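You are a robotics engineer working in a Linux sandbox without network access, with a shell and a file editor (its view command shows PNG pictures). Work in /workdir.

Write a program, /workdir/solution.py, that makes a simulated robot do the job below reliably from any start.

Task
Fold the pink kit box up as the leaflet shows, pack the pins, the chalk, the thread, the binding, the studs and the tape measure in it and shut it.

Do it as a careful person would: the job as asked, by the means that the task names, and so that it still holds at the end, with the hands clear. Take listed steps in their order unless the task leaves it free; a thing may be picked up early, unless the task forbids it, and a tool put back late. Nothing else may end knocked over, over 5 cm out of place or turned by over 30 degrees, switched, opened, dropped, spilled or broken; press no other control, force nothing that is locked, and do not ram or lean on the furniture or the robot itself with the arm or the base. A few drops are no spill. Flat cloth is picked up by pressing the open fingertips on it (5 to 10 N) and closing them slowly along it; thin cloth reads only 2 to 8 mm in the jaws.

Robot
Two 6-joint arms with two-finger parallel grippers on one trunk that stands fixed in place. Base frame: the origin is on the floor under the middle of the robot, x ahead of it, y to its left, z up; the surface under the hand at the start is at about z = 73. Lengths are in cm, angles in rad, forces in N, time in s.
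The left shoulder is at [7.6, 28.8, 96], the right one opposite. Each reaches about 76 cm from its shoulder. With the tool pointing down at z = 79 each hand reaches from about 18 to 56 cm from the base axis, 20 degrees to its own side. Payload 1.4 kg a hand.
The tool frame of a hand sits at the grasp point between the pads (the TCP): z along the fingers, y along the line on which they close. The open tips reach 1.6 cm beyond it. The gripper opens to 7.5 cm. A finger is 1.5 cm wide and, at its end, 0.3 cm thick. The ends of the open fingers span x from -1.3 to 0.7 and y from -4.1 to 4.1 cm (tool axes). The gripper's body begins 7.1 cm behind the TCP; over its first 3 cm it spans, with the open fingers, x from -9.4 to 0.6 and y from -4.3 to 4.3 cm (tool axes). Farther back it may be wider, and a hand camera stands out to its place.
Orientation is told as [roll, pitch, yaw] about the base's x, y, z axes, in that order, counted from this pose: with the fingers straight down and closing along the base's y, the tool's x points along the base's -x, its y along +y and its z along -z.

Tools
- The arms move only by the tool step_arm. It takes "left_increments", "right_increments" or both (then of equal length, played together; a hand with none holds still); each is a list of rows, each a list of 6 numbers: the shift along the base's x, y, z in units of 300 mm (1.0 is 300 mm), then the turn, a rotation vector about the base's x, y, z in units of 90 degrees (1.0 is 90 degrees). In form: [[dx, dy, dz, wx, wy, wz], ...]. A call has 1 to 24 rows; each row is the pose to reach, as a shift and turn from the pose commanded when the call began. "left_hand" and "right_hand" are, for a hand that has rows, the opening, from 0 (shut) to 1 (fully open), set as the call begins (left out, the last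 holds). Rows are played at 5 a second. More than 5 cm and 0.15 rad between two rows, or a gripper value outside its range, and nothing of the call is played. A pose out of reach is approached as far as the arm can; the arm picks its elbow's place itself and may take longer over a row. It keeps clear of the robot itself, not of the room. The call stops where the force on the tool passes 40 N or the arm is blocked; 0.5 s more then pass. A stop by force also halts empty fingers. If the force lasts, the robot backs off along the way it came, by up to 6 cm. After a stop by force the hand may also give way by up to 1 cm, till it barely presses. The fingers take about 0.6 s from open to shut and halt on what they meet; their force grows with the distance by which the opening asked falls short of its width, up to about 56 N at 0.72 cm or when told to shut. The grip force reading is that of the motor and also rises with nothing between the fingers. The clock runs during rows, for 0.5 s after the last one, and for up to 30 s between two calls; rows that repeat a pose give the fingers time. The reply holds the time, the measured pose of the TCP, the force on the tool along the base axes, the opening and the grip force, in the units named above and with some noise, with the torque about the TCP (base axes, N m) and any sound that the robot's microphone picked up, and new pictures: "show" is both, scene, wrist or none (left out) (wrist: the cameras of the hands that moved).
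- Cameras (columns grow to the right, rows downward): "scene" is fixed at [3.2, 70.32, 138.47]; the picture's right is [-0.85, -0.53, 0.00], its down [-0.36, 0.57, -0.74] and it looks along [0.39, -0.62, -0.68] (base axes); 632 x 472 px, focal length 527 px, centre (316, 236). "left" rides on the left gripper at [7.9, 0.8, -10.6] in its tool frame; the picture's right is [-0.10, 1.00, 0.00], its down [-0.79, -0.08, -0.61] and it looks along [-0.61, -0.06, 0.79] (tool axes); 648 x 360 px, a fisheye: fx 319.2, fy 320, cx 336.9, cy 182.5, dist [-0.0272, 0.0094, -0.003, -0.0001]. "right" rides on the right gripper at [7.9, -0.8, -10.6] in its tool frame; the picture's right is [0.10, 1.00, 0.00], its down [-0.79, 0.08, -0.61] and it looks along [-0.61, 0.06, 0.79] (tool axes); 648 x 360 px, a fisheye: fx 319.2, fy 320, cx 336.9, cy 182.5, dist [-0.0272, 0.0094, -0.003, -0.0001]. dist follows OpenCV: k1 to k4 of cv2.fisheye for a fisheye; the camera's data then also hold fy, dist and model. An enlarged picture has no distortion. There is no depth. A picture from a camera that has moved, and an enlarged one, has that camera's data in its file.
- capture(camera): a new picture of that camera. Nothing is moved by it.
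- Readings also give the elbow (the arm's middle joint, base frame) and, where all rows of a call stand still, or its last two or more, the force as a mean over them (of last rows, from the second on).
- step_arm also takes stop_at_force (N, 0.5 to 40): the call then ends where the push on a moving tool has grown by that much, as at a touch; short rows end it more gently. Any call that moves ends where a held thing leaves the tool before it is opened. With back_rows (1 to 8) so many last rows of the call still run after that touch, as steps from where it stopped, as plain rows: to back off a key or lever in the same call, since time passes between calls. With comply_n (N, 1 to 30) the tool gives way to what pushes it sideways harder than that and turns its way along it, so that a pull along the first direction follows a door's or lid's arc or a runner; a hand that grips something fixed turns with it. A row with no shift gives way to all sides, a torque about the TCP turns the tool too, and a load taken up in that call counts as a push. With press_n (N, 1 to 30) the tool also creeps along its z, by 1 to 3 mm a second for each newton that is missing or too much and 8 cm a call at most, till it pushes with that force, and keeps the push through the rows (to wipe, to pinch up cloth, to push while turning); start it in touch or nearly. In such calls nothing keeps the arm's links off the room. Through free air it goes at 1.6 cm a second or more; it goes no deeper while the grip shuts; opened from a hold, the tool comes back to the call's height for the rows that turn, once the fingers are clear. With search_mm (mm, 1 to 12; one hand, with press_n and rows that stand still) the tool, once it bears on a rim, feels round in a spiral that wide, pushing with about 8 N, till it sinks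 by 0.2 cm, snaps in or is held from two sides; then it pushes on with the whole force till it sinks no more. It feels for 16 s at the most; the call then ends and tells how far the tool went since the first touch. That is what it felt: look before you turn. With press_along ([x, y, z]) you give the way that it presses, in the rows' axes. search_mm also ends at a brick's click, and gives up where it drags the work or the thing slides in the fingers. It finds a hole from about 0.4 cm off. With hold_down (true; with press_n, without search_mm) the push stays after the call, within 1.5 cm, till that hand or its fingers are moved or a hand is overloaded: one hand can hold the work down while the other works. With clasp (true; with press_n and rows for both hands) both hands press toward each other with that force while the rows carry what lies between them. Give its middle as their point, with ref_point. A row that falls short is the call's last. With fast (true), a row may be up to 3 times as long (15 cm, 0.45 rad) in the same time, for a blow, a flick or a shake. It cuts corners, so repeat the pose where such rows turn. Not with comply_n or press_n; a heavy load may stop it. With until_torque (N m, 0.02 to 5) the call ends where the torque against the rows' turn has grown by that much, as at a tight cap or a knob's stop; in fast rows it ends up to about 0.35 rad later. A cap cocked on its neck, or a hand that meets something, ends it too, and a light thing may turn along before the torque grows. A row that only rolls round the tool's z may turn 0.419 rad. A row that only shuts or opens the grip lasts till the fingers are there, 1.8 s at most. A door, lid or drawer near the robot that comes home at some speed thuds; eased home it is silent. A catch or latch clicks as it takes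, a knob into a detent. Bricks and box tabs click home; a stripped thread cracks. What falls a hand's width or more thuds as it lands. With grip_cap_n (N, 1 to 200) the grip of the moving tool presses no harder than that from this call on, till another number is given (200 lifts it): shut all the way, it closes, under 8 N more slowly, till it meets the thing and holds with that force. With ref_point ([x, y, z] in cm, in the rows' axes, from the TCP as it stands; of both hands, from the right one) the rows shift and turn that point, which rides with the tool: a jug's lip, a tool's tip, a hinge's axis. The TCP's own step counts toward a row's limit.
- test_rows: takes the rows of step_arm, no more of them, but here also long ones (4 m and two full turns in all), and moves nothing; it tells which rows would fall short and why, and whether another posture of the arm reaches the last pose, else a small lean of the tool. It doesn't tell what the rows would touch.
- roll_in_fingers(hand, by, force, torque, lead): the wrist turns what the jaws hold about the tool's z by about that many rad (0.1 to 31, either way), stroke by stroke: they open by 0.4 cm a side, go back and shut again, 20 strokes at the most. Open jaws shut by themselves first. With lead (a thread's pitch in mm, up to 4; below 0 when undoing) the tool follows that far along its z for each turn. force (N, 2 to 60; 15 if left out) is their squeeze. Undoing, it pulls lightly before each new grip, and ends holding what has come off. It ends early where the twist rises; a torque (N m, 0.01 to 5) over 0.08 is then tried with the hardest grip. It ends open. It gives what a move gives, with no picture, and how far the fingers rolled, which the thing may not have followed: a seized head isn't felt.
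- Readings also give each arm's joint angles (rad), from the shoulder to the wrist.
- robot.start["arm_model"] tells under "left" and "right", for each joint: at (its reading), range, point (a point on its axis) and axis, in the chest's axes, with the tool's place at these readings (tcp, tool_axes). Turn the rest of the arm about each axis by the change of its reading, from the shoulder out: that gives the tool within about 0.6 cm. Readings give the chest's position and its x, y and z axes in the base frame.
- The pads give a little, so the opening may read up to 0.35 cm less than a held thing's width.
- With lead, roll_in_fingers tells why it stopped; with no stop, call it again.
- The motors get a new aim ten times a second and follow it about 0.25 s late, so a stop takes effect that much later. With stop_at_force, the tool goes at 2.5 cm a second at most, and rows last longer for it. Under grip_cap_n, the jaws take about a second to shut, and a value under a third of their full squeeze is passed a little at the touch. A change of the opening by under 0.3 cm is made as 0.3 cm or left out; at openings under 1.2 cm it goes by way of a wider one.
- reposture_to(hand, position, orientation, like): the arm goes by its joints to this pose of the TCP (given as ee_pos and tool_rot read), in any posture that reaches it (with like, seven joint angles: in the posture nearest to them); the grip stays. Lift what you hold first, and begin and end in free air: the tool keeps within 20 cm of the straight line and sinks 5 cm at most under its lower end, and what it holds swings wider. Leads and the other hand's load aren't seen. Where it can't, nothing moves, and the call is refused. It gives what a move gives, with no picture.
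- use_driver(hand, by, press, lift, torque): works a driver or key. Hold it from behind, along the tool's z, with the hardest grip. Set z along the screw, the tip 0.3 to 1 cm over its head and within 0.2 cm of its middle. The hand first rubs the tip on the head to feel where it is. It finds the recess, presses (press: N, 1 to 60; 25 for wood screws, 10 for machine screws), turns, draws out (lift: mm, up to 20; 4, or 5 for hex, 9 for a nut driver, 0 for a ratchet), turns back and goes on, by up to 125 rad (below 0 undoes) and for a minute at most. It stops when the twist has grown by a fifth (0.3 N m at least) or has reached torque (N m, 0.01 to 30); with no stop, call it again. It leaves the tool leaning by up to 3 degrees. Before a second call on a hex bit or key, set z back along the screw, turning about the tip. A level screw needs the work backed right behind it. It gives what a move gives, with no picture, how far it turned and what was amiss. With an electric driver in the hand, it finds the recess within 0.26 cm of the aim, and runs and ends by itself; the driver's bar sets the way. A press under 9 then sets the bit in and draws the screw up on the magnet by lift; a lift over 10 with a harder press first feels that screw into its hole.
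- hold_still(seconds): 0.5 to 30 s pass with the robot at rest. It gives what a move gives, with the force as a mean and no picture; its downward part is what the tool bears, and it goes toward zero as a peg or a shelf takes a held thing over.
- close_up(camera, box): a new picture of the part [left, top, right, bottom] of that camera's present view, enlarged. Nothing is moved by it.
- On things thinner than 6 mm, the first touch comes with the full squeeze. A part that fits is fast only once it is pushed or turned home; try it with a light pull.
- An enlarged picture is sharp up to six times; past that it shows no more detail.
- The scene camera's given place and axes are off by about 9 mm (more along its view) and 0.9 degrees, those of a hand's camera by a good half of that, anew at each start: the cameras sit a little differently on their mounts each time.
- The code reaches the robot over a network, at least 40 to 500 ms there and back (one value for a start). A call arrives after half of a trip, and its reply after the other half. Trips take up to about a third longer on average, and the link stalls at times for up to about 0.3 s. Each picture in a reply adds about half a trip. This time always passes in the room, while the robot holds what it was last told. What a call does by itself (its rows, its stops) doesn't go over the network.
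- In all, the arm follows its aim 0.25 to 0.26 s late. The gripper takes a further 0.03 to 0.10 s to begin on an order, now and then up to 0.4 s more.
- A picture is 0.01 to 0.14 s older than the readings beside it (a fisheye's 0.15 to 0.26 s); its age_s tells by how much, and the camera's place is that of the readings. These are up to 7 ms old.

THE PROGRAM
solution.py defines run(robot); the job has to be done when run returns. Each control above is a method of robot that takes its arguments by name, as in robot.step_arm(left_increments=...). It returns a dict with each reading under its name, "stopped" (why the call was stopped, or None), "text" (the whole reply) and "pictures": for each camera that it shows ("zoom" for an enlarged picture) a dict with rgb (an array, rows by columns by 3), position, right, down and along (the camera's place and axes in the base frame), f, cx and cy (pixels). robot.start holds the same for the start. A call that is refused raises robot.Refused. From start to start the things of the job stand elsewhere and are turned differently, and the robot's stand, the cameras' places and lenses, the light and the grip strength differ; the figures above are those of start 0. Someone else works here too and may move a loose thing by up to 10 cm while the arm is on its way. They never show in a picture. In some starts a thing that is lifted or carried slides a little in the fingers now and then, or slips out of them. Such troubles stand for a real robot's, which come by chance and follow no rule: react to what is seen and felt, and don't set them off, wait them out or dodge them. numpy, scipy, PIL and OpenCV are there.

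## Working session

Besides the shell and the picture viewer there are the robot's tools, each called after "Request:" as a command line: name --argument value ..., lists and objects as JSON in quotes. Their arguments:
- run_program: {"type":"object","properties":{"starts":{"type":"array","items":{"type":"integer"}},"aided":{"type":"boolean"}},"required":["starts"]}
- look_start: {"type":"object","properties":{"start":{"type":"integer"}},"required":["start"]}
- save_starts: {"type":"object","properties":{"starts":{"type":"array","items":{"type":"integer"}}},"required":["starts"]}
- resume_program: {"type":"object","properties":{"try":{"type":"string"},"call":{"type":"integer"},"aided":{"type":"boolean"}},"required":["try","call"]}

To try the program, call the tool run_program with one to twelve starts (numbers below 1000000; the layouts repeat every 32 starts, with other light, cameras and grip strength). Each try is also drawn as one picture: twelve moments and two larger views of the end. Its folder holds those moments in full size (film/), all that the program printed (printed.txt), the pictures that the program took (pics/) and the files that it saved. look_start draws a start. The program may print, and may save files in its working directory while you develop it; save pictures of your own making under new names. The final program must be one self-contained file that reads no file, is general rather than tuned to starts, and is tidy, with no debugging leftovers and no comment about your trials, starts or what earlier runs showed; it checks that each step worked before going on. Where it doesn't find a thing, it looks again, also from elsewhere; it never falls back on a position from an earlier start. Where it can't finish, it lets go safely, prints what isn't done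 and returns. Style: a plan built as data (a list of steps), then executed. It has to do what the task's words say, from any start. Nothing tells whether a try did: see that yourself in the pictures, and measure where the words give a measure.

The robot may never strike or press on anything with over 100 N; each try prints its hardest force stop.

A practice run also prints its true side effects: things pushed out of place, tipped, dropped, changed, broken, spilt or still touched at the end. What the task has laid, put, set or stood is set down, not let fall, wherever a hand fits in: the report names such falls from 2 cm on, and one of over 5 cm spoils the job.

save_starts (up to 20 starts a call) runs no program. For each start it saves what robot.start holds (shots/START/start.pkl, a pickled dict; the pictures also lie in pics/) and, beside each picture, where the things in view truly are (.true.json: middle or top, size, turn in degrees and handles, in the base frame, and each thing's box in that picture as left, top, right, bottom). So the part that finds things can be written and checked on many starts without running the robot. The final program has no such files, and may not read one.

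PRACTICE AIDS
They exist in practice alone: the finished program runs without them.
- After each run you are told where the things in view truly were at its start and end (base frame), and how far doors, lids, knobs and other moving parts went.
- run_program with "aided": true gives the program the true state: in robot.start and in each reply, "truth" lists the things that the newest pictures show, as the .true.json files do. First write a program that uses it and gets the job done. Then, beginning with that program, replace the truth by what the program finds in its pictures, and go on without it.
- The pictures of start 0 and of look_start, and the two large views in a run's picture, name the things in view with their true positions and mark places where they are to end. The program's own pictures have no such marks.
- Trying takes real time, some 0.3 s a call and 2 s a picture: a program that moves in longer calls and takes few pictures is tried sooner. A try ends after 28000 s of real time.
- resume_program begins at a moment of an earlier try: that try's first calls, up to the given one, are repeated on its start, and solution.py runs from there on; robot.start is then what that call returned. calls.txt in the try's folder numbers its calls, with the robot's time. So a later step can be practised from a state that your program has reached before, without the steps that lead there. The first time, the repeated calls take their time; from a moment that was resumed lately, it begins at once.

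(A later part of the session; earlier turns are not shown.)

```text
  File "solution.py", line 1768, in perform
    rig.approach('left', way.choice.above(), 3.3, way)
                         ^^^^^^^^^^^^^^^^
AttributeError: 'Hold' object has no attribute 'above'

start 172: the program ran to its end; ended at 1730 s after 711 calls; force stops 1, the hardest at 40 N; side effects: none; picture: runs/122_start172/film.png
truly, at the start (base frame, cm): pink kit box middle [43.1, 24.2, 73.1], turned 11.0 degrees; pins middle [50.1, -30.8, 74.8], turned 154.0 degrees; pink kit box inside top [43.0, 24.4, 73.3], turned 11.0 degrees; chalk middle [46.2, -18.2, 74.7], turned 144.0 degrees; thread middle [59.1, -15.2, 74.8], turned 158.0 degrees; binding middle [50.7, -10.4, 74.8], turned 147.0 degrees; studs middle [41.8, -26.0, 74.8], turned 150.0 degrees; tape measure middle [54.4, -22.9, 74.8], turned 150.0 degrees; pink kit box left front ear middle [32.4, 11.1, 73.1], turned to -0.0 degrees (shut 90.0, open 0.0); pink kit box inner wall middle [46.2, 8.6, 73.1], turned to -0.0 degrees (shut 90.0, open 0.0); pink kit box wall top middle [45.7, 11.2, 73.1], turned to -0.0 degrees (shut 90.0, open 0.0); pink kit box front wall middle [45.2, 13.9, 73.1], turned to -0.0 degrees (shut 90.0, open 0.0); small work board middle [50.4, -20.6, 73.4], turned 150.0 degrees; pink kit box left side middle [30.3, 21.6, 73.1], turned to 0.0 degrees (shut 90.0, open 0.0); pink kit box left back ear middle [28.2, 31.9, 73.1], turned to 0.0 degrees (shut 90.0, open 0.0); pink kit box right front ear middle [58.0, 16.3, 73.1], turned to -0.0 degrees (shut 90.0, open 0.0)
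truly, at the end (base frame, cm): pink kit box middle [34.9, 6.7, 73.1], turned 3.0 degrees; pink kit box back wall middle [34.5, 15.0, 75.6], turned to 87.5 degrees (shut 90.0, open 0.0); small work board middle [50.4, -20.6, 73.4], turned 150.0 degrees; pink kit box lid middle [34.9, 7.4, 77.8], turned to 94.0 degrees (shut 90.0, open 0.0); pink kit box left back ear middle [26.6, 14.1, 75.6], turned to 89.4 degrees (shut 90.0, open 0.0); pink kit box right lid wing middle [45.0, 7.7, 75.9], turned to 92.6 degrees (shut 90.0, open 0.0); pink kit box right side middle [45.6, 7.3, 75.6], turned to 89.5 degrees (shut 90.0, open 0.0); pink kit box wall top middle [35.3, -1.1, 78.0], turned to 83.5 degrees (shut 90.0, open 0.0); pink kit box left lid wing middle [24.8, 6.6, 75.9], turned to 91.9 degrees (shut 90.0, open 0.0); pink kit box front wall middle [35.4, -1.5, 75.6], turned to 89.4 degrees (shut 90.0, open 0.0); pink kit box left side middle [24.3, 6.2, 75.6], turned to 89.6 degrees (shut 90.0, open 0.0); pink kit box inner wall middle [35.3, -0.7, 75.7], turned to 95.6 degrees (shut 90.0, open 0.0); pink kit box lid flap middle [35.3, -0.3, 75.6], turned to 85.8 degrees (shut 90.0, open 0.0)
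truly, parts that move: pink kit box left front ear turns from 90 (shut) to 0 (open) degrees: -0 at the start, -16.4 to 147.9 on the way, 89.6 at the end; pink kit box inner wall turns from 90 (shut) to 0 (open) degrees: -0 at the start, -0.1 to 126.4 on the way, 95.6 at the end; pink kit box wall top turns from 90 (shut) to 0 (open) degrees: -0 at the start, -0.7 to 84.8 on the way, 83.5 at the end; pink kit box front wall turns from 90 (shut) to 0 (open) degrees: -0 at the start, -0.2 to 90.6 on the way, 89.4 at the end; pink kit box left side turns from 90 (shut) to 0 (open) degrees: 0 at the start, 0 to 143.4 on the way, 89.6 at the end; pink kit box left back ear turns from 90 (shut) to 0 (open) degrees: 0 at the start, -16.8 to 147.3 on the way, 89.4 at the end; pink kit box right front ear turns from 90 (shut) to 0 (open) degrees: -0 at the start, -21.8 to 154.3 on the way, 89.6 at the end; pink kit box back wall turns from 90 (shut) to 0 (open) degrees: -0 at the start, -1.7 to 90.5 on the way, 87.5 at the end
While lifting the right side: stopped in row 9 (left hand): the force on the tool passed its limit at 40 N (the readings are from after the stop); the commanded pose is now the measured one
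The box is folded, packed and shut.
cpu 150

start 173: the program ran to its end; ended at 1949 s after 713 calls; force stops 0; side effects: none; picture: runs/122_start173/film.png
truly, at the start (base frame, cm): pink kit box middle [52.6, 20.3, 73.1], turned 25.0 degrees; pins middle [60.5, -21.4, 74.8], turned -114.0 degrees; pink kit box inside top [52.5, 20.4, 73.3], turned 25.0 degrees; chalk middle [48.1, -25.7, 74.7], turned -124.0 degrees; thread middle [44.6, -13.0, 74.8], turned -110.0 degrees; binding middle [40.1, -21.5, 74.8], turned -121.0 degrees; studs middle [56.1, -29.9, 74.8], turned -118.0 degrees; tape measure middle [52.5, -17.4, 74.8], turned -118.0 degrees; small work board middle [50.3, -21.4, 73.4], turned -118.0 degrees; pink kit box left side middle [40.8, 14.7, 73.1], turned to 0.0 degrees (shut 90.0, open 0.0); pink kit box left back ear middle [36.3, 24.2, 73.1], turned to 0.0 degrees (shut 90.0, open 0.0); pink kit box left front ear middle [45.4, 5.0, 73.1], turned to -0.0 degrees (shut 90.0, open 0.0); pink kit box left lid wing middle [32.8, 34.1, 73.1], turned to 0.0 degrees (shut 90.0, open 0.0); pink kit box back wall middle [48.1, 29.9, 73.1], turned to -0.0 degrees (shut 90.0, open 0.0); pink kit box front wall middle [57.1, 10.7, 73.1], turned to -0.0 degrees (shut 90.0, open 0.0); pink kit box wall top middle [58.3, 8.2, 73.1], turned to -0.0 degrees (shut 90.0, open 0.0)
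truly, at the end (base frame, cm): pink kit box middle [35.3, 6.9, 73.1], turned -4.0 degrees; pink kit box back wall middle [35.9, 15.2, 75.6], turned to 87.4 degrees (shut 90.0, open 0.0); small work board middle [50.3, -21.4, 73.4], turned -118.0 degrees; pink kit box left back ear middle [27.9, 15.4, 75.6], turned to 89.5 degrees (shut 90.0, open 0.0); pink kit box lid middle [35.4, 7.6, 77.9], turned to 93.2 degrees (shut 90.0, open 0.0); pink kit box right lid wing middle [45.4, 6.6, 76.0], turned to 92.3 degrees (shut 90.0, open 0.0); pink kit box right side middle [45.9, 6.1, 75.6], turned to 89.7 degrees (shut 90.0, open 0.0); pink kit box left lid wing middle [25.2, 8.1, 76.0], turned to 92.4 degrees (shut 90.0, open 0.0); pink kit box left side middle [24.7, 7.8, 75.6], turned to 89.3 degrees (shut 90.0, open 0.0); pink kit box wall top middle [34.7, -0.9, 78.0], turned to 83.0 degrees (shut 90.0, open 0.0); pink kit box front wall middle [34.7, -1.2, 75.6], turned to 89.4 degrees (shut 90.0, open 0.0); pink kit box lid flap middle [34.8, -0.1, 75.8], turned to 86.5 degrees (shut 90.0, open 0.0); pink kit box inner wall middle [34.7, -0.5, 75.7], turned to 96.0 degrees (shut 90.0, open 0.0)
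truly, parts that move: pink kit box left side turns from 90 (shut) to 0 (open) degrees: 0 at the start, 0 to 145.4 on the way, 89.3 at the end; pink kit box left back ear turns from 90 (shut) to 0 (open) degrees: 0 at the start, -22.1 to 146.4 on the way, 89.5 at the end; pink kit box left front ear turns from 90 (shut) to 0 (open) degrees: -0 at the start, -21.7 to 147.6 on the way, 89.6 at the end; pink kit box left lid wing turns from 90 (shut) to 0 (open) degrees: 0 at the start, 0 to 156.5 on the way, 92.4 at the end; pink kit box back wall turns from 90 (shut) to 0 (open) degrees: -0 at the start, -1.1 to 90.5 on the way, 87.4 at the end; pink kit box front wall turns from 90 (shut) to 0 (open) degrees: -0 at the start, -0.2 to 90.6 on the way, 89.4 at the end; pink kit box wall top turns from 90 (shut) to 0 (open) degrees: -0 at the start, -0.6 to 84.3 on the way, 83 at the end; pink kit box lid turns from 90 (shut) to 0 (open) degrees: 0 at the start, -0.3 to 93.2 on the way, 93.2 at the end
While packing the pins: the pins lay elsewhere
The box is folded, packed and shut.
cpu 175

start 174: the program ran to its end; ended at 1758 s after 690 calls; force stops 0; side effects: none; picture: runs/122_start174/film.png
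truly, at the start (base frame, cm): pink kit box middle [37.3, 20.4, 73.1], turned -60.0 degrees; pins middle [52.3, -26.3, 74.8], turned -103.0 degrees; pink kit box inside top [37.4, 20.5, 73.3], turned -60.0 degrees; chalk middle [40.9, -32.9, 74.7], turned -113.0 degrees; thread middle [35.1, -21.1, 74.8], turned -99.0 degrees; binding middle [32.3, -30.3, 74.8], turned -110.0 degrees; studs middle [49.5, -35.5, 74.8], turned -107.0 degrees; tape measure middle [43.6, -23.9, 74.8], turned -107.0 degrees; pink kit box right front ear middle [34.4, 3.7, 73.1], turned to -0.0 degrees (shut 90.0, open 0.0); pink kit box inner wall middle [23.4, 12.4, 73.1], turned to -0.0 degrees (shut 90.0, open 0.0); pink kit box wall top middle [25.7, 13.8, 73.1], turned to -0.0 degrees (shut 90.0, open 0.0); small work board middle [42.3, -28.3, 73.4], turned -107.0 degrees; pink kit box front wall middle [28.1, 15.1, 73.1], turned to -0.0 degrees (shut 90.0, open 0.0); pink kit box right side middle [43.8, 9.0, 73.1], turned to 0.0 degrees (shut 90.0, open 0.0); pink kit box left front ear middle [21.5, 26.4, 73.1], turned to -0.0 degrees (shut 90.0, open 0.0); pink kit box left side middle [30.8, 31.7, 73.1], turned to 0.0 degrees (shut 90.0, open 0.0)
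truly, at the end (base frame, cm): pink kit box inside top [39.2, 2.1, 73.3], turned 8.0 degrees; small work board middle [42.3, -28.3, 73.4], turned -107.0 degrees; pink kit box back wall middle [38.1, 10.1, 75.6], turned to 87.4 degrees (shut 90.0, open 0.0); pink kit box wall top middle [40.3, -5.8, 78.0], turned to 81.8 degrees (shut 90.0, open 0.0); pink kit box left back ear middle [30.2, 8.6, 75.6], turned to 89.4 degrees (shut 90.0, open 0.0); pink kit box front wall middle [40.4, -6.2, 75.6], turned to 89.5 degrees (shut 90.0, open 0.0); pink kit box inner wall middle [40.3, -5.4, 75.7], turned to 97.3 degrees (shut 90.0, open 0.0); pink kit box lid middle [39.1, 2.7, 77.8], turned to 93.4 degrees (shut 90.0, open 0.0); pink kit box lid flap middle [40.2, -5.0, 75.7], turned to 86.3 degrees (shut 90.0, open 0.0); pink kit box right lid wing middle [49.2, 3.8, 76.0], turned to 92.7 degrees (shut 90.0, open 0.0); pink kit box right side middle [49.8, 3.4, 75.6], turned to 89.8 degrees (shut 90.0, open 0.0); pink kit box left lid wing middle [29.1, 1.0, 76.0], turned to 92.0 degrees (shut 90.0, open 0.0)
truly, parts that move: pink kit box right front ear turns from 90 (shut) to 0 (open) degrees: -0 at the start, -18.6 to 154.5 on the way, 89.6 at the end; pink kit box inner wall turns from 90 (shut) to 0 (open) degrees: -0 at the start, -0 to 127.2 on the way, 97.3 at the end; pink kit box wall top turns from 90 (shut) to 0 (open) degrees: -0 at the start, -0.7 to 83 on the way, 81.8 at the end; pink kit box front wall turns from 90 (shut) to 0 (open) degrees: -0 at the start, -0.2 to 90.6 on the way, 89.5 at the end; pink kit box right side turns from 90 (shut) to 0 (open) degrees: 0 at the start, 0 to 144.2 on the way, 89.8 at the end; pink kit box left front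 ear turns from 90 (shut) to 0 (open) degrees: -0 at the start, -19.4 to 147.6 on the way, 89.6 at the end; pink kit box left side turns from 90 (shut) to 0 (open) degrees: 0 at the start, 0 to 144.5 on the way, 89.4 at the end; pink kit box left back ear turns from 90 (shut) to 0 (open) degrees: 0 at the start, -19.8 to 146.9 on the way, 89.4 at the end
While turning in the right back ear: the arm fell short
The box is folded, packed and shut.
cpu 159

start 175: the program ran to its end; ended at 2008 s after 808 calls; force stops 0; side effects: none; picture: runs/122_start175/film.png
truly, at the start (base frame, cm): pink kit box middle [41.7, 11.1, 73.1], turned -33.0 degrees; pins middle [40.7, -36.3, 74.8], turned 175.0 degrees; pink kit box inside top [41.8, 11.3, 73.3], turned -33.0 degrees; chalk middle [32.6, -26.0, 74.7], turned 165.0 degrees; thread middle [43.4, -18.5, 74.8], turned 179.0 degrees; binding middle [33.9, -17.1, 74.8], turned 168.0 degrees; studs middle [31.2, -34.9, 74.8], turned 171.0 degrees; tape measure middle [41.9, -27.4, 74.8], turned 171.0 degrees; pink kit box left front ear middle [24.9, 9.1, 73.1], turned to -0.0 degrees (shut 90.0, open 0.0); small work board middle [37.3, -26.7, 73.4], turned 171.0 degrees; pink kit box inner wall middle [33.0, -2.3, 73.1], turned to -0.0 degrees (shut 90.0, open 0.0); pink kit box wall top middle [34.5, -0.1, 73.1], turned to -0.0 degrees (shut 90.0, open 0.0); pink kit box front wall middle [35.9, 2.2, 73.1], turned to -0.0 degrees (shut 90.0, open 0.0); pink kit box left side middle [30.7, 18.2, 73.1], turned to 0.0 degrees (shut 90.0, open 0.0); pink kit box right front ear middle [46.8, -5.0, 73.1], turned to -0.0 degrees (shut 90.0, open 0.0); pink kit box left back ear middle [36.4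, 27.0, 73.1], turned to 0.0 degrees (shut 90.0, open 0.0)
truly, at the end (base frame, cm): pink kit box middle [36.8, 3.2, 73.1], turned 6.0 degrees; pink kit box inside top [36.8, 3.3, 73.3], turned 6.0 degrees; small work board middle [37.3, -26.7, 73.4], turned 171.0 degrees; pink kit box back wall middle [35.9, 11.4, 75.6], turned to 87.5 degrees (shut 90.0, open 0.0); pink kit box wall top middle [37.7, -4.7, 78.0], turned to 83.4 degrees (shut 90.0, open 0.0); pink kit box left back ear middle [28.0, 10.1, 75.6], turned to 89.4 degrees (shut 90.0, open 0.0); pink kit box lid middle [36.7, 3.9, 77.8], turned to 93.8 degrees (shut 90.0, open 0.0); pink kit box front wall middle [37.7, -5.0, 75.6], turned to 89.4 degrees (shut 90.0, open 0.0); pink kit box inner wall middle [37.6, -4.3, 75.7], turned to 95.7 degrees (shut 90.0, open 0.0); pink kit box right lid wing middle [46.8, 4.7, 75.9], turned to 92.3 degrees (shut 90.0, open 0.0); pink kit box lid flap middle [37.6, -3.8, 75.6], turned to 85.9 degrees (shut 90.0, open 0.0); pink kit box left front ear middle [30.0, -5.5, 75.6], turned to 89.6 degrees (shut 90.0, open 0.0); pink kit box right side middle [47.4, 4.3, 75.6], turned to 90.4 degrees (shut 90.0, open 0.0); pink kit box left lid wing middle [26.7, 2.5, 75.9], turned to 92.1 degrees (shut 90.0, open 0.0)
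truly, parts that move: pink kit box left front ear turns from 90 (shut) to 0 (open) degrees: -0 at the start, -18.2 to 147.6 on the way, 89.6 at the end; pink kit box inner wall turns from 90 (shut) to 0 (open) degrees: -0 at the start, -0.1 to 125.1 on the way, 95.7 at the end; pink kit box wall top turns from 90 (shut) to 0 (open) degrees: -0 at the start, -0.5 to 84.9 on the way, 83.4 at the end; pink kit box front wall turns from 90 (shut) to 0 (open) degrees: -0 at the start, -0.2 to 90.6 on the way, 89.4 at the end; pink kit box left side turns from 90 (shut) to 0 (open) degrees: 0 at the start, 0 to 144 on the way, 89.6 at the end; pink kit box right front ear turns from 90 (shut) to 0 (open) degrees: -0 at the start, -20.3 to 147.8 on the way, 89.6 at the end; pink kit box left back ear turns from 90 (shut) to 0 (open) degrees: 0 at the start, -18.5 to 145.6 on the way, 89.4 at the end; pink kit box left lid wing turns from 90 (shut) to 0 (open) degrees: 0 at the start, 0 to 156.1 on the way, 92.1 at the end
While turning in the right front ear: the arms would meet
While folding the lid flap: the flap lies too flat
The box is folded, packed and shut.
cpu 178

start 176: the program ran to its end; ended at 1588 s after 643 calls; force stops 0; side effects: none; picture: runs/122_start176/film.png
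truly, at the start (base frame, cm): pink kit box middle [36.9, 13.4, 73.1], turned -98.0 degrees; pins middle [34.8, -22.7, 74.8], turned 33.0 degrees; pink kit box inside top [37.1, 13.4, 73.3], turned -98.0 degrees; chalk middle [47.5, -25.9, 74.7], turned 23.0 degrees; thread middle [43.5, -38.4, 74.8], turned 37.0 degrees; binding middle [51.9, -33.7, 74.8], turned 26.0 degrees; studs middle [43.1, -18.0, 74.8], turned 29.0 degrees; tape measure middle [39.3, -30.5, 74.8], turned 29.0 degrees; pink kit box right front ear middle [24.5, 1.9, 73.1], turned to -0.0 degrees (shut 90.0, open 0.0); pink kit box right side middle [35.1, 0.5, 73.1], turned to 0.0 degrees (shut 90.0, open 0.0); pink kit box front wall middle [26.4, 14.9, 73.1], turned to -0.0 degrees (shut 90.0, open 0.0); pink kit box wall top middle [23.7, 15.2, 73.1], turned to -0.0 degrees (shut 90.0, open 0.0); small work board middle [43.3, -28.2, 73.4], turned 29.0 degrees; pink kit box inner wall middle [21.1, 15.6, 73.1], turned to -0.0 degrees (shut 90.0, open 0.0); pink kit box right back ear middle [45.5, -1.0, 73.1], turned to 0.0 degrees (shut 90.0, open 0.0); pink kit box back wall middle [47.4, 11.9, 73.1], turned to -0.0 degrees (shut 90.0, open 0.0)
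truly, at the end (base frame, cm): pink kit box lid middle [32.6, 16.8, 77.6], turned to 94.6 degrees (shut 90.0, open 0.0); pink kit box back wall middle [31.8, 24.3, 75.6], turned to 87.9 degrees (shut 90.0, open 0.0); pink kit box right lid wing middle [42.7, 17.5, 75.8], turned to 92.5 degrees (shut 90.0, open 0.0); pink kit box right side middle [43.3, 17.1, 75.6], turned to 89.6 degrees (shut 90.0, open 0.0); small work board middle [43.3, -28.2, 73.4], turned 29.0 degrees; pink kit box left back ear middle [24.0, 23.1, 75.6], turned to 89.4 degrees (shut 90.0, open 0.0); pink kit box wall top middle [33.4, 8.3, 78.0], turned to 82.1 degrees (shut 90.0, open 0.0); pink kit box inner wall middle [33.4, 8.7, 75.7], turned to 97.0 degrees (shut 90.0, open 0.0); pink kit box left lid wing middle [22.5, 15.5, 75.8], turned to 92.1 degrees (shut 90.0, open 0.0); pink kit box front wall middle [33.4, 7.9, 75.6], turned to 89.5 degrees (shut 90.0, open 0.0); pink kit box left side middle [22.0, 15.0, 75.6], turned to 89.8 degrees (shut 90.0, open 0.0)
truly, parts that move: pink kit box right front ear turns from 90 (shut) to 0 (open) degrees: -0 at the start, -17.7 to 154.4 on the way, 89.6 at the end; pink kit box right side turns from 90 (shut) to 0 (open) degrees: 0 at the start, 0 to 143.9 on the way, 89.6 at the end; pink kit box front wall turns from 90 (shut) to 0 (open) degrees: -0 at the start, -0.2 to 90.7 on the way, 89.5 at the end; pink kit box wall top turns from 90 (shut) to 0 (open) degrees: -0 at the start, -0.7 to 83.5 on the way, 82.1 at the end; pink kit box inner wall turns from 90 (shut) to 0 (open) degrees: -0 at the start, -0.2 to 126.8 on the way, 97 at the end; pink kit box right back ear turns from 90 (shut) to 0 (open) degrees: 0 at the start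, -18 to 147.2 on the way, 89.4 at the end; pink kit box back wall turns from 90 (shut) to 0 (open) degrees: -0 at the start, -1.1 to 90.5 on the way, 87.9 at the end; pink kit box left side turns from 90 (shut) to 0 (open) degrees: 0 at the start, 0 to 143.4 on the way, 89.8 at the end
The box is folded, packed and shut.
cpu 143

start 177: the program ran to its end; ended at 1788 s after 723 calls; force stops 0; side effects: none; picture: runs/122_start177/film.png
truly, at the start (base frame, cm): pink kit box middle [40.9, 13.9, 73.1], turned 56.0 degrees; pins middle [28.5, -35.7, 74.8], turned 140.0 degrees; pink kit box inside top [40.8, 14.0, 73.3], turned 56.0 degrees; chalk middle [27.8, -22.6, 74.7], turned 130.0 degrees; thread middle [40.9, -22.8, 74.8], turned 144.0 degrees; binding middle [34.0, -16.1, 74.8], turned 133.0 degrees; studs middle [21.6, -29.1, 74.8], turned 136.0 degrees; tape measure middle [34.6, -29.1, 74.8], turned 136.0 degrees; pink kit box left side middle [33.7, 3.1, 73.1], turned to 0.0 degrees (shut 90.0, open 0.0); pink kit box left back ear middle [24.9, 8.9, 73.1], turned to 0.0 degrees (shut 90.0, open 0.0); small work board middle [31.2, -25.9, 73.4], turned 136.0 degrees; pink kit box left front ear middle [42.6, -2.9, 73.1], turned to -0.0 degrees (shut 90.0, open 0.0); pink kit box left lid wing middle [16.8, 15.5, 73.1], turned to 0.0 degrees (shut 90.0, open 0.0); pink kit box back wall middle [32.1, 19.8, 73.1], turned to -0.0 degrees (shut 90.0, open 0.0); pink kit box front wall middle [49.7, 8.1, 73.1], turned to -0.0 degrees (shut 90.0, open 0.0); pink kit box wall top middle [52.0, 6.5, 73.1], turned to -0.0 degrees (shut 90.0, open 0.0)
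truly, at the end (base frame, cm): pink kit box middle [36.6, 5.1, 73.1], turned 9.0 degrees; pink kit box inside top [36.6, 5.2, 73.3], turned 9.0 degrees; small work board middle [31.3, -25.9, 73.4], turned 136.0 degrees; pink kit box back wall middle [35.4, 13.2, 75.6], turned to 87.5 degrees (shut 90.0, open 0.0); pink kit box lid middle [36.5, 5.8, 77.7], turned to 94.1 degrees (shut 90.0, open 0.0); pink kit box left back ear middle [27.6, 11.6, 75.6], turned to 89.4 degrees (shut 90.0, open 0.0); pink kit box wall top middle [37.9, -2.7, 78.0], turned to 80.7 degrees (shut 90.0, open 0.0); pink kit box right side middle [47.2, 6.7, 75.6], turned to 89.9 degrees (shut 90.0, open 0.0); pink kit box front wall middle [37.9, -3.0, 75.6], turned to 89.5 degrees (shut 90.0, open 0.0); pink kit box inner wall middle [37.8, -2.3, 75.7], turned to 98.4 degrees (shut 90.0, open 0.0); pink kit box lid flap middle [37.7, -1.9, 75.6], turned to 85.6 degrees (shut 90.0, open 0.0); pink kit box left lid wing middle [26.6, 4.0, 75.9], turned to 92.7 degrees (shut 90.0, open 0.0); kit box leaflet middle [75.5, 19.2, 86.3], turned -87.0 degrees; pink kit box left side middle [26.1, 3.4, 75.6], turned to 89.6 degrees (shut 90.0, open 0.0)
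truly, parts that move: pink kit box left side turns from 90 (shut) to 0 (open) degrees: 0 at the start, 0 to 143.1 on the way, 89.6 at the end; pink kit box left back ear turns from 90 (shut) to 0 (open) degrees: 0 at the start, -15.9 to 146.6 on the way, 89.4 at the end; pink kit box left front ear turns from 90 (shut) to 0 (open) degrees: -0 at the start, -14.9 to 147.6 on the way, 89.6 at the end; pink kit box left lid wing turns from 90 (shut) to 0 (open) degrees: 0 at the start, 0 to 156.7 on the way, 92.7 at the end; pink kit box back wall turns from 90 (shut) to 0 (open) degrees: -0 at the start, -1.6 to 90.5 on the way, 87.5 at the end; pink kit box front wall turns from 90 (shut) to 0 (open) degrees: -0 at the start, -0.2 to 90.6 on the way, 89.5 at the end; pink kit box wall top turns from 90 (shut) to 0 (open) degrees: -0 at the start, -0.6 to 81.9 on the way, 80.7 at the end; pink kit box right back ear turns from 90 (shut) to 0 (open) degrees: 0 at the start, -19.9 to 154.2 on the way, 89.4 at the end
The box is folded, packed and shut.
cpu 142

start 178: the program ran to its end; ended at 1712 s after 662 calls; force stops 0; side effects: none; picture: runs/122_start178/film.png
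truly, at the start (base frame, cm): pink kit box middle [42.4, 15.1, 73.1], turned -88.0 degrees; pins middle [56.7, -8.7, 74.8], turned -57.0 degrees; pink kit box inside top [42.6, 15.1, 73.3], turned -88.0 degrees; chalk middle [53.6, -21.5, 74.7], turned -67.0 degrees; thread middle [41.0, -17.6, 74.8], turned -53.0 degrees; binding middle [45.8, -26.0, 74.8], turned -64.0 degrees; studs middle [61.4, -17.1, 74.8], turned -61.0 degrees; tape measure middle [49.0, -13.3, 74.8], turned -61.0 degrees; pink kit box right front ear middle [32.1, 1.7, 73.1], turned to -0.0 degrees (shut 90.0, open 0.0); pink kit box inner wall middle [26.4, 14.6, 73.1], turned to -0.0 degrees (shut 90.0, open 0.0); pink kit box wall top middle [29.1, 14.7, 73.1], turned to -0.0 degrees (shut 90.0, open 0.0); small work board middle [51.2, -17.3, 73.4], turned -61.0 degrees; pink kit box front wall middle [31.9, 14.8, 73.1], turned to -0.0 degrees (shut 90.0, open 0.0); pink kit box right side middle [42.9, 2.0, 73.1], turned to 0.0 degrees (shut 90.0, open 0.0); pink kit box left front ear middle [31.3, 27.8, 73.1], turned to -0.0 degrees (shut 90.0, open 0.0); pink kit box right back ear middle [53.4, 2.4, 73.1], turned to 0.0 degrees (shut 90.0, open 0.0)
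truly, at the end (base frame, cm): pink kit box middle [35.3, 7.1, 73.1], turned -2.0 degrees; pink kit box back wall middle [35.5, 15.4, 75.6], turned to 87.5 degrees (shut 90.0, open 0.0); pink kit box lid middle [35.3, 7.8, 77.8], turned to 93.7 degrees (shut 90.0, open 0.0); pink kit box left back ear middle [27.5, 15.2, 75.6], turned to 89.4 degrees (shut 90.0, open 0.0); small work board middle [51.2, -17.4, 73.4], turned -61.0 degrees; pink kit box right lid wing middle [45.4, 7.3, 75.9], turned to 92.3 degrees (shut 90.0, open 0.0); pink kit box right side middle [46.0, 6.8, 75.6], turned to 89.4 degrees (shut 90.0, open 0.0); pink kit box left lid wing middle [25.2, 7.8, 75.9], turned to 91.8 degrees (shut 90.0, open 0.0); pink kit box wall top middle [35.1, -0.7, 78.0], turned to 82.5 degrees (shut 90.0, open 0.0); pink kit box left side middle [24.6, 7.4, 75.6], turned to 89.5 degrees (shut 90.0, open 0.0); pink kit box front wall middle [35.0, -1.1, 75.6], turned to 89.4 degrees (shut 90.0, open 0.0); pink kit box lid flap middle [35.1, 0.1, 75.7], turned to 86.0 degrees (shut 90.0, open 0.0); pink kit box inner wall middle [35.1, -0.4, 75.7], turned to 96.5 degrees (shut 90.0, open 0.0)
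truly, parts that move: pink kit box right front ear turns from 90 (shut) to 0 (open) degrees: -0 at the start, -20.2 to 154.6 on the way, 89.6 at the end; pink kit box inner wall turns from 90 (shut) to 0 (open) degrees: -0 at the start, -0 to 126.2 on the way, 96.5 at the end; pink kit box wall top turns from 90 (shut) to 0 (open) degrees: -0 at the start, -0.2 to 83.8 on the way, 82.5 at the end; pink kit box front wall turns from 90 (shut) to 0 (open) degrees: -0 at the start, -0.3 to 90.6 on the way, 89.4 at the end; pink kit box right side turns from 90 (shut) to 0 (open) degrees: 0 at the start, 0 to 144.8 on the way, 89.4 at the end; pink kit box left front ear turns from 90 (shut) to 0 (open) degrees: -0 at the start, -12.7 to 147.5 on the way, 89.6 at the end; pink kit box right back ear turns from 90 (shut) to 0 (open) degrees: 0 at the start, -20.5 to 147.4 on the way, 89.5 at the end; pink kit box left side turns from 90 (shut) to 0 (open) degrees: 0 at the start, 0 to 142.1 on the way, 89.5 at the end
While turning in the right back ear: the arm fell short
The box is folded, packed and shut.
cpu 138

start 179: the program ran to its end; ended at 1734 s after 727 calls; force stops 0; side effects: none; picture: runs/122_start179/film.png
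truly, at the start (base frame, cm): pink kit box middle [48.1, 23.5, 73.1], turned 43.0 degrees; pins middle [39.0, -13.5, 74.8], turned 74.0 degrees; pink kit box inside top [48.0, 23.7, 73.3], turned 43.0 degrees; chalk middle [50.7, -7.6, 74.7], turned 64.0 degrees; thread middle [55.9, -19.7, 74.8], turned 78.0 degrees; binding middle [59.2, -10.7, 74.8], turned 67.0 degrees; studs middle [42.3, -4.5, 74.8], turned 70.0 degrees; tape measure middle [47.5, -16.4, 74.8], turned 70.0 degrees; pink kit box left side middle [38.5, 14.7, 73.1], turned to 0.0 degrees (shut 90.0, open 0.0); pink kit box left back ear middle [31.4, 22.5, 73.1], turned to 0.0 degrees (shut 90.0, open 0.0); pink kit box left front ear middle [45.8, 6.8, 73.1], turned to -0.0 degrees (shut 90.0, open 0.0); pink kit box back wall middle [41.0, 31.3, 73.1], turned to -0.0 degrees (shut 90.0, open 0.0); pink kit box front wall middle [55.3, 15.7, 73.1], turned to -0.0 degrees (shut 90.0, open 0.0); pink kit box left lid wing middle [25.1, 30.8, 73.1], turned to 0.0 degrees (shut 90.0, open 0.0); pink kit box wall top middle [57.1, 13.7, 73.1], turned to -0.0 degrees (shut 90.0, open 0.0); pink kit box inner wall middle [58.9, 11.7, 73.1], turned to -0.0 degrees (shut 90.0, open 0.0)
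truly, at the end (base frame, cm): pink kit box middle [32.9, 13.4, 73.1], turned 6.0 degrees; pink kit box back wall middle [32.0, 21.7, 75.6], turned to 87.5 degrees (shut 90.0, open 0.0); pink kit box lid middle [32.8, 14.1, 77.7], turned to 94.4 degrees (shut 90.0, open 0.0); pink kit box right lid wing middle [42.9, 14.9, 75.8], turned to 92.5 degrees (shut 90.0, open 0.0); pink kit box right side middle [43.5, 14.5, 75.6], turned to 89.8 degrees (shut 90.0, open 0.0); pink kit box left back ear middle [24.2, 20.4, 75.6], turned to 89.6 degrees (shut 90.0, open 0.0); pink kit box wall top middle [33.7, 5.6, 78.0], turned to 83.1 degrees (shut 90.0, open 0.0); small work board middle [49.1, -12.2, 73.4], turned 70.0 degrees; pink kit box left lid wing middle [22.7, 12.9, 75.8], turned to 91.8 degrees (shut 90.0, open 0.0); pink kit box inner wall middle [33.6, 6.0, 75.7], turned to 96.0 degrees (shut 90.0, open 0.0); pink kit box left side middle [22.3, 12.3, 75.6], turned to 89.5 degrees (shut 90.0, open 0.0); pink kit box front wall middle [33.7, 5.3, 75.6], turned to 89.4 degrees (shut 90.0, open 0.0); pink kit box left front ear middle [26.0, 4.8, 75.6], turned to 89.6 degrees (shut 90.0, open 0.0)
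truly, parts that move: pink kit box left side turns from 90 (shut) to 0 (open) degrees: 0 at the start, 0 to 143.5 on the way, 89.5 at the end; pink kit box left back ear turns from 90 (shut) to 0 (open) degrees: 0 at the start, -17 to 147.8 on the way, 89.6 at the end; pink kit box left front ear turns from 90 (shut) to 0 (open) degrees: -0 at the start, -16.7 to 147.9 on the way, 89.6 at the end; pink kit box back wall turns from 90 (shut) to 0 (open) degrees: -0 at the start, -1.2 to 90.5 on the way, 87.5 at the end; pink kit box front wall turns from 90 (shut) to 0 (open) degrees: -0 at the start, -0.2 to 90.6 on the way, 89.4 at the end; pink kit box left lid wing turns from 90 (shut) to 0 (open) degrees: 0 at the start, 0 to 155.6 on the way, 91.8 at the end; pink kit box wall top turns from 90 (shut) to 0 (open) degrees: -0 at the start, -1.3 to 84.8 on the way, 83.1 at the end; pink kit box inner wall turns from 90 (shut) to 0 (open) degrees: -0 at the start, -0 to 127.1 on the way, 96 at the end
While folding the right side: the flap lies too flat
The box is folded, packed and shut.
cpu 155

start 228: the program ran to its end; ended at 1989 s after 833 calls; force stops 0; side effects: none; picture: runs/122_start228/film.png
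truly, at the start (base frame, cm): pink kit box middle [30.0, 17.3, 73.1], turned -55.0 degrees; pins middle [43.3, -11.4, 74.8], turned 114.0 degrees; pink kit box inside top [30.1, 17.4, 73.3], turned -55.0 degrees; chalk middle [48.6, 0.7, 74.7], turned 104.0 degrees; thread middle [60.3, -5.3, 74.8], turned 118.0 degrees; binding middle [57.0, 3.8, 74.8], turned 107.0 degrees; studs middle [40.1, -2.3, 74.8], turned 110.0 degrees; tape measure middle [51.7, -8.1, 74.8], turned 110.0 degrees; pink kit box back wall middle [38.7, 23.3, 73.1], turned to -0.0 degrees (shut 90.0, open 0.0); pink kit box lid middle [47.0, 29.0, 73.1], turned to 0.0 degrees (shut 90.0, open 0.0); pink kit box left back ear middle [31.2, 34.0, 73.1], turned to 0.0 degrees (shut 90.0, open 0.0); pink kit box right back ear middle [46.0, 12.5, 73.1], turned to 0.0 degrees (shut 90.0, open 0.0); pink kit box left lid wing middle [40.4, 39.1, 73.1], turned to 0.0 degrees (shut 90.0, open 0.0); pink kit box left side middle [22.6, 28.1, 73.1], turned to 0.0 degrees (shut 90.0, open 0.0); pink kit box right lid wing middle [54.0, 19.2, 73.1], turned to 0.0 degrees (shut 90.0, open 0.0); pink kit box right side middle [37.4, 6.5, 73.1], turned to 0.0 degrees (shut 90.0, open 0.0)
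truly, at the end (base frame, cm): pink kit box lid middle [28.8, 17.9, 77.7], turned to 94.2 degrees (shut 90.0, open 0.0); pink kit box right side middle [39.5, 17.9, 75.6], turned to 89.5 degrees (shut 90.0, open 0.0); pink kit box back wall middle [28.4, 25.5, 75.6], turned to 87.7 degrees (shut 90.0, open 0.0); pink kit box wall top middle [29.3, 9.4, 78.0], turned to 84.3 degrees (shut 90.0, open 0.0); pink kit box left back ear middle [20.5, 24.6, 75.6], turned to 89.4 degrees (shut 90.0, open 0.0); pink kit box inner wall middle [29.3, 9.8, 75.7], turned to 94.8 degrees (shut 90.0, open 0.0); pink kit box front wall middle [29.4, 9.1, 75.6], turned to 89.4 degrees (shut 90.0, open 0.0); pink kit box left lid wing middle [18.8, 17.1, 75.8], turned to 92.9 degrees (shut 90.0, open 0.0); pink kit box left side middle [18.2, 16.6, 75.6], turned to 89.6 degrees (shut 90.0, open 0.0); kit box leaflet middle [57.4, 56.7, 86.3], turned -47.0 degrees; small work board middle [50.2, -3.8, 73.4], turned 110.0 degrees
truly, parts that move: pink kit box back wall turns from 90 (shut) to 0 (open) degrees: -0 at the start, -1.6 to 90.5 on the way, 87.7 at the end; pink kit box lid turns from 90 (shut) to 0 (open) degrees: 0 at the start, -0.1 to 94.2 on the way, 94.2 at the end; pink kit box left back ear turns from 90 (shut) to 0 (open) degrees: 0 at the start, -21 to 147.5 on the way, 89.4 at the end; pink kit box right back ear turns from 90 (shut) to 0 (open) degrees: 0 at the start, -20.4 to 153.8 on the way, 89.4 at the end; pink kit box left lid wing turns from 90 (shut) to 0 (open) degrees: 0 at the start, 0 to 156.9 on the way, 92.9 at the end; pink kit box left side turns from 90 (shut) to 0 (open) degrees: 0 at the start, 0 to 145 on the way, 89.6 at the end; pink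 kit box right lid wing turns from 90 (shut) to 0 (open) degrees: 0 at the start, 0 to 157 on the way, 92.8 at the end; pink kit box right side turns from 90 (shut) to 0 (open) degrees: 0 at the start, 0 to 144.8 on the way, 89.5 at the end
While folding the right side: the arm fell short
The box is folded, packed and shut.
cpu 217
```

```bash
cd /workdir && cat src/i_pack.py
```

```text
# ---------------------------------------------------------------- packing

CARRY = 6.2
CANTS = 0, 4, -4, 7, -7, 10, -10, 13, -13


@dataclass(frozen=True)
class Hold:
    """A hand's jaws across a thing's narrow side, or turned from that; pitched about the line they close on, canted across it."""
    hand: str
    pitch: float = 0
    turn: float = 0
    cant: float = 0

    @property
    def clearance(self):
        """How high above what the thing lies on the lowest point of the open fingers is to be."""
        return 0.35 - 0.025 * abs(self.cant)

    def around(self, spot, foot):
        level = axes_of(-UP, np.array([*polar(spot[2] + self.turn), 0]))
        axes = level @ rot(X, self.cant) @ rot(Y, self.pitch)
        tip = np.array([*spot[:2], foot + self.clearance + 0.0105 * abs(self.pitch) + 0.058 * abs(self.cant)])
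        return Aim(pose(tip + polar(self.pitch) @ (0.35, 0.8) * level[:, 0] - TIP * axes[:, 2], axes))


@dataclass(frozen=True)
class Load:
    """A thing in a hand: the aim at which it was picked up, and the opening at which the jaws hold it."""
    name: str
    hand: str
    pick: Aim
    width: float

    def check(self, rig):
        if rig.width(self.hand) < self.width - 1:
            rig.load = None
            rig.hunt(self.name)
            raise Trouble(f'the {self.name} slipped out')

    def plumb(self, rig, height):
        """The aim straight above or below the hand, so much higher than where the thing was picked up."""
        here = Aim(rig.tool(self.hand))
        return here.shifted((self.pick.pose[2, 3] + height - here.pose[2, 3]) * UP)

    def bring(self, rig, put):
        """Lift the thing and carry it to above an aim."""
        rig.move(self.hand, [self.plumb(rig, CARRY)], pace=2)
        self.check(rig)
        rig.fly(self.hand, put.shifted(CARRY * UP).pose, floor=3)
        self.check(rig)

    def set_down(self, rig, put):
        rig.move(self.hand, [put.shifted(2.2 * UP)], pace=1.5, free=True)
        rig.move(self.hand, [put], pace=0.6)
        self.check(rig)
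        rig.grip(self.hand, self.width + 1)
        rig.load = None
        rig.move(self.hand, [put.shifted(CARRY * UP)], pace=2, rest=2)

    def put_back(self, rig):
        """Set the thing down where it was picked up, or failing that right below the hand."""
        for _ in range(2):
            with suppress(Trouble):
                self.bring(rig, self.pick)
                self.set_down(rig, self.pick)
            if not rig.load:
                return
        self.set_down(rig, self.plumb(rig, 0))


@dataclass(frozen=True)
class Handling(Step):
    """What is common to the steps that pick a thing up and set it down."""
    name: str
    tries = 8

    def span(self, hold):
        return THINGS[self.name].size[hold.turn % 180 == 0]

    def pick(self, rig, hold):
        spot, foot = rig.things[self.name]
        return hold.around(spot, TABLE + foot)

    def finger_room(self, rig, hold):
        """The gap to the other things where the fingers go down beside this one."""
        half = self.span(hold) / 2
        faces = carried(lying(rig.things[self.name][0] + (0, 0, hold.turn)), list(product((-1.5, 0, 1.5), (half, -half), [0])))
        return min(THINGS[name].gap(spot, faces).min() for name, (spot, _) in rig.things.items() if name != self.name)

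    def opening(self, rig, hold):
        return min(JAWS, self.span(hold) + np.clip(self.finger_room(rig, hold) - 0.3, 0.9, 2.6))

    def pick_ease(self, rig, hold):
        """How well the hand reaches the thing, clear of the other things, the surroundings and the box."""
        hand, aim = hold.hand, self.pick(rig, hold)
        q = joints(hand, np.array([rig.belief.read_tool(hand, aim.shifted(height * UP).pose) for height in (0, CARRY)]))
        ease = min(10 * joint_room(q).min(), rig.trunk_room(hand, q).min() - 0.8)
        if ease <= 0:
            return ease
        skin = gripper_skin(6.6)
        points = carried(aim.pose, skin[:, :3])
        lowest = (points[:, 2] - skin[:, 3]).min() - TABLE - rig.things[self.name][1] - 1.9
        tall = (lookup(rig.room.to_tall, balls(hand, aim.pose)) - BALLS[:, 3]).min() + 1
        card = (card_gap(rig.belief.frames(), points) - skin[:, 3]).min()
        return min(ease, 3 * lowest, tall, 3 * card, max(0.1, self.finger_room(rig, hold) - 0.7))

    def best_hold(self, rig, hand, pitch, turn_by):
        """The ease of the best hold at this pitch, and that hold."""
        holds = [Hold(hand, pitch, turn, cant) for turn, cant in product(range(0, 360, 30 if THINGS[self.name].round else turn_by), CANTS)]
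        return max(((min(self.pick_ease(rig, hold), 1.5) * (1 - abs(hold.cant) / 20), hold) for hold in holds), key=lambda pair: pair[0])

    def moved(self, rig, old):
        return norm((rig.things[self.name][0] - old) * (1, 1, 0.06))

    def hover(self, rig, hold):
        """Bring the open hand over the thing, following it if it has moved."""
        def go_over():
            rig.park(OTHER[hold.hand])
            rig.fly(hold.hand, self.pick(rig, hold).shifted(CARRY * UP).pose, self.opening(rig, hold), floor=3)

        for _ in range(3):
            go_over()
            old = rig.things[self.name][0]
            in_view = rig.locate(self.name, hold.hand)
            if self.pick_ease(rig, hold) <= self.least_ease:
                raise Trouble(f'the {self.name} lay elsewhere')
            if self.moved(rig, old) < 2:
                if not in_view:
                    go_over()
                return
        raise Trouble(f'the {self.name} does not lie still')

    def straddle(self, rig, hold):
        """Lower the open jaws round the thing, feel for what it lies on, and return the aim just above that."""
        hand = hold.hand
        for attempt in range(3):
            self.hover(rig, hold)
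            pick, old = self.pick(rig, hold), rig.things[self.name][0]
            rig.move(hand, [pick.shifted(2.5 * UP)], pace=2, width=self.opening(rig, hold), free=True)
            rig.move(hand, [pick.shifted(-1.3 * UP)], pace=0.8, rest=2)
            rise = (rig.tool(hand) - pick.pose)[2] @ (0, 0, TIP, 1) + hold.clearance
            rig.move(hand, [pick.shifted(rise * UP)], pace=1)
            in_view = rig.spot_thing(self.name, [rig.view(hand)], 0.45)
            if rise < 0.9 + 0.2 * attempt and self.moved(rig, old) < 1.2 + 0.3 * attempt and (in_view or attempt):
                return pick.shifted(rise * UP)
            rig.move(hand, [pick.shifted(CARRY * UP)], pace=2)
        raise Trouble(f'the fingers do not get down beside the {self.name}')

    def take(self, rig, hold):
        """Close the jaws on the thing, and return it as the hand's load."""
        hand, pick = hold.hand, self.straddle(rig, hold)
        rig.grip(hand, 0, cap=22, rest=6)
        width = rig.width(hand)
        if abs(width + 0.15 - self.span(hold)) > 0.8:
            rig.grip(hand, width + 1 if width > 1 else 0)
            rig.move(hand, [pick.shifted(CARRY * UP)], pace=2)
            raise Trouble(f'the jaws did not close on the {self.name}')
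        rig.load = Load(self.name, hand, pick, width)
        return rig.load


@dataclass(frozen=True)
class Pack(Handling):
    """Pick a thing up and set it down at its place in the box."""
    least_ease = 0.15

    def __str__(self):
        return f'packing the {self.name}'

    def done(self, rig):
        return self.name in rig.packed

    def each_way(self, rig, angles):
        for hand, pitch in product(HANDS[::-1], (0, 10, 20, -12, -24)):
            ease, hold = self.best_hold(rig, hand, pitch, 180)
            for yaw in (90, -90):
                put = Hold(hand, pitch).around((*THINGS[self.name].slot, yaw), CARD + 0.1)
                gap = body_gap(put.pose, angles, THINGS[self.name].size[1] + 0.9)
                if ease > 0.3 and gap > 0.1:
                    drawback = min(0.7, abs(pitch) / 100 + 0.6 * (1.5 - ease) + max(0, 0.6 - gap))
                    yield Way(hold, **{hand: [put.shifted(CARRY * UP), put]}, drawback=drawback)

    def ways(self, rig, angles):
        return list(self.each_way(rig, angles))

    def perform(self, rig, way):
        hand, slot = way.choice.hand, THINGS[self.name].slot
        put = getattr(way, hand)[-1]
        load = self.take(rig, way.choice)
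        load.bring(rig, put.within(rig.frame))
        rig.look(hand)
        load.set_down(rig, put.within(rig.frame))
        rig.things[self.name] = np.array([*carried(rig.frame, [(*slot, 0)])[0, :2], rig.belief.spot[2] + 90]), CARD
        rig.packed[self.name] = np.array([*slot, 90])
        rig.look(hand)
        rig.locate(self.name, hand, 0.6)


@dataclass(frozen=True)
class Fetch(Handling):
    """Move a thing to a handier place on the table, if no hold that reaches it would fit into the box."""
    least_ease = 0

    def __str__(self):
        return f'fetching the {self.name}'

    def done(self, rig):
        return self.name in rig.packed or any(Pack(self.name).each_way(rig, rig.belief.angles))

    def free_spots(self, rig):
        """Spots between where the board and the blank lay at first, and so surely on the table, clear of the other things."""
        places = PLANE[::4, ::4].reshape(-1, 3)
        others = [norm(places[:, :2] - spot[:2]) - 8 for name, (spot, _) in rig.things.items() if name != self.name]
        gap = np.min([lookup(rig.room.to_unproven, places) - 6, lookup(rig.room.to_board, places) - 5, *others], 0)
        return np.array([(*place[:2], yaw) for place in places[gap > 0] for yaw in range(-180, 180, 15)])

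    def ways(self, rig, angles):
        spots, ways = self.free_spots(rig), []
        away = norm(spots[:, :2] - rig.things[self.name][0][:2])

        def reach(hold):
            put = hold.around((0, 0, 0), 0.1).within(lying(spots))
            return np.minimum(rig.ease(hold.hand, put), rig.ease(hold.hand, put.shifted(CARRY * UP)))

        again = np.max([reach(Hold(hand, 0, turn)) for hand, turn in product(HANDS, (0, 180))], 0)
        for hand in HANDS:
            holds = (self.best_hold(rig, hand, pitch, 90) for pitch in (0, 10, 18, 24, -12, -24, -32, -38, -42, -45))
            ease, hold = max(holds, key=lambda pair: pair[0])
            open_spots = (np.minimum(again, reach(replace(hold, cant=0))) > 1) & (ease > 0)
            while open_spots.any():
                k = np.where(open_spots, away, np.inf).argmin()
                put = replace(hold, cant=0).around(spots[k], TABLE + 0.1)
                room = np.r_[np.c_[arm_balls(hand, put.pose), ARM_RADII], [(*spots[k, :2], TABLE, 7)]]
                ways.append(Way((hold, spots[k], put), drawback=(1.5 - ease) / 4 + away[k] / 300, card=fold(angles), room=room))
                open_spots &= norm(spots[:, :2] - spots[k, :2]) > 5
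        return ways or [Way(None)]

    def perform(self, rig, way):
        if not way.choice:
            rig.hunt(self.name)
            raise Trouble(f'the {self.name} seemed out of reach')
        hold, spot, put = way.choice
        load = self.take(rig, hold)
        load.bring(rig, put)
        load.set_down(rig, put)
        rig.things[self.name] = spot, 0
        rig.locate(self.name, hold.hand)
```

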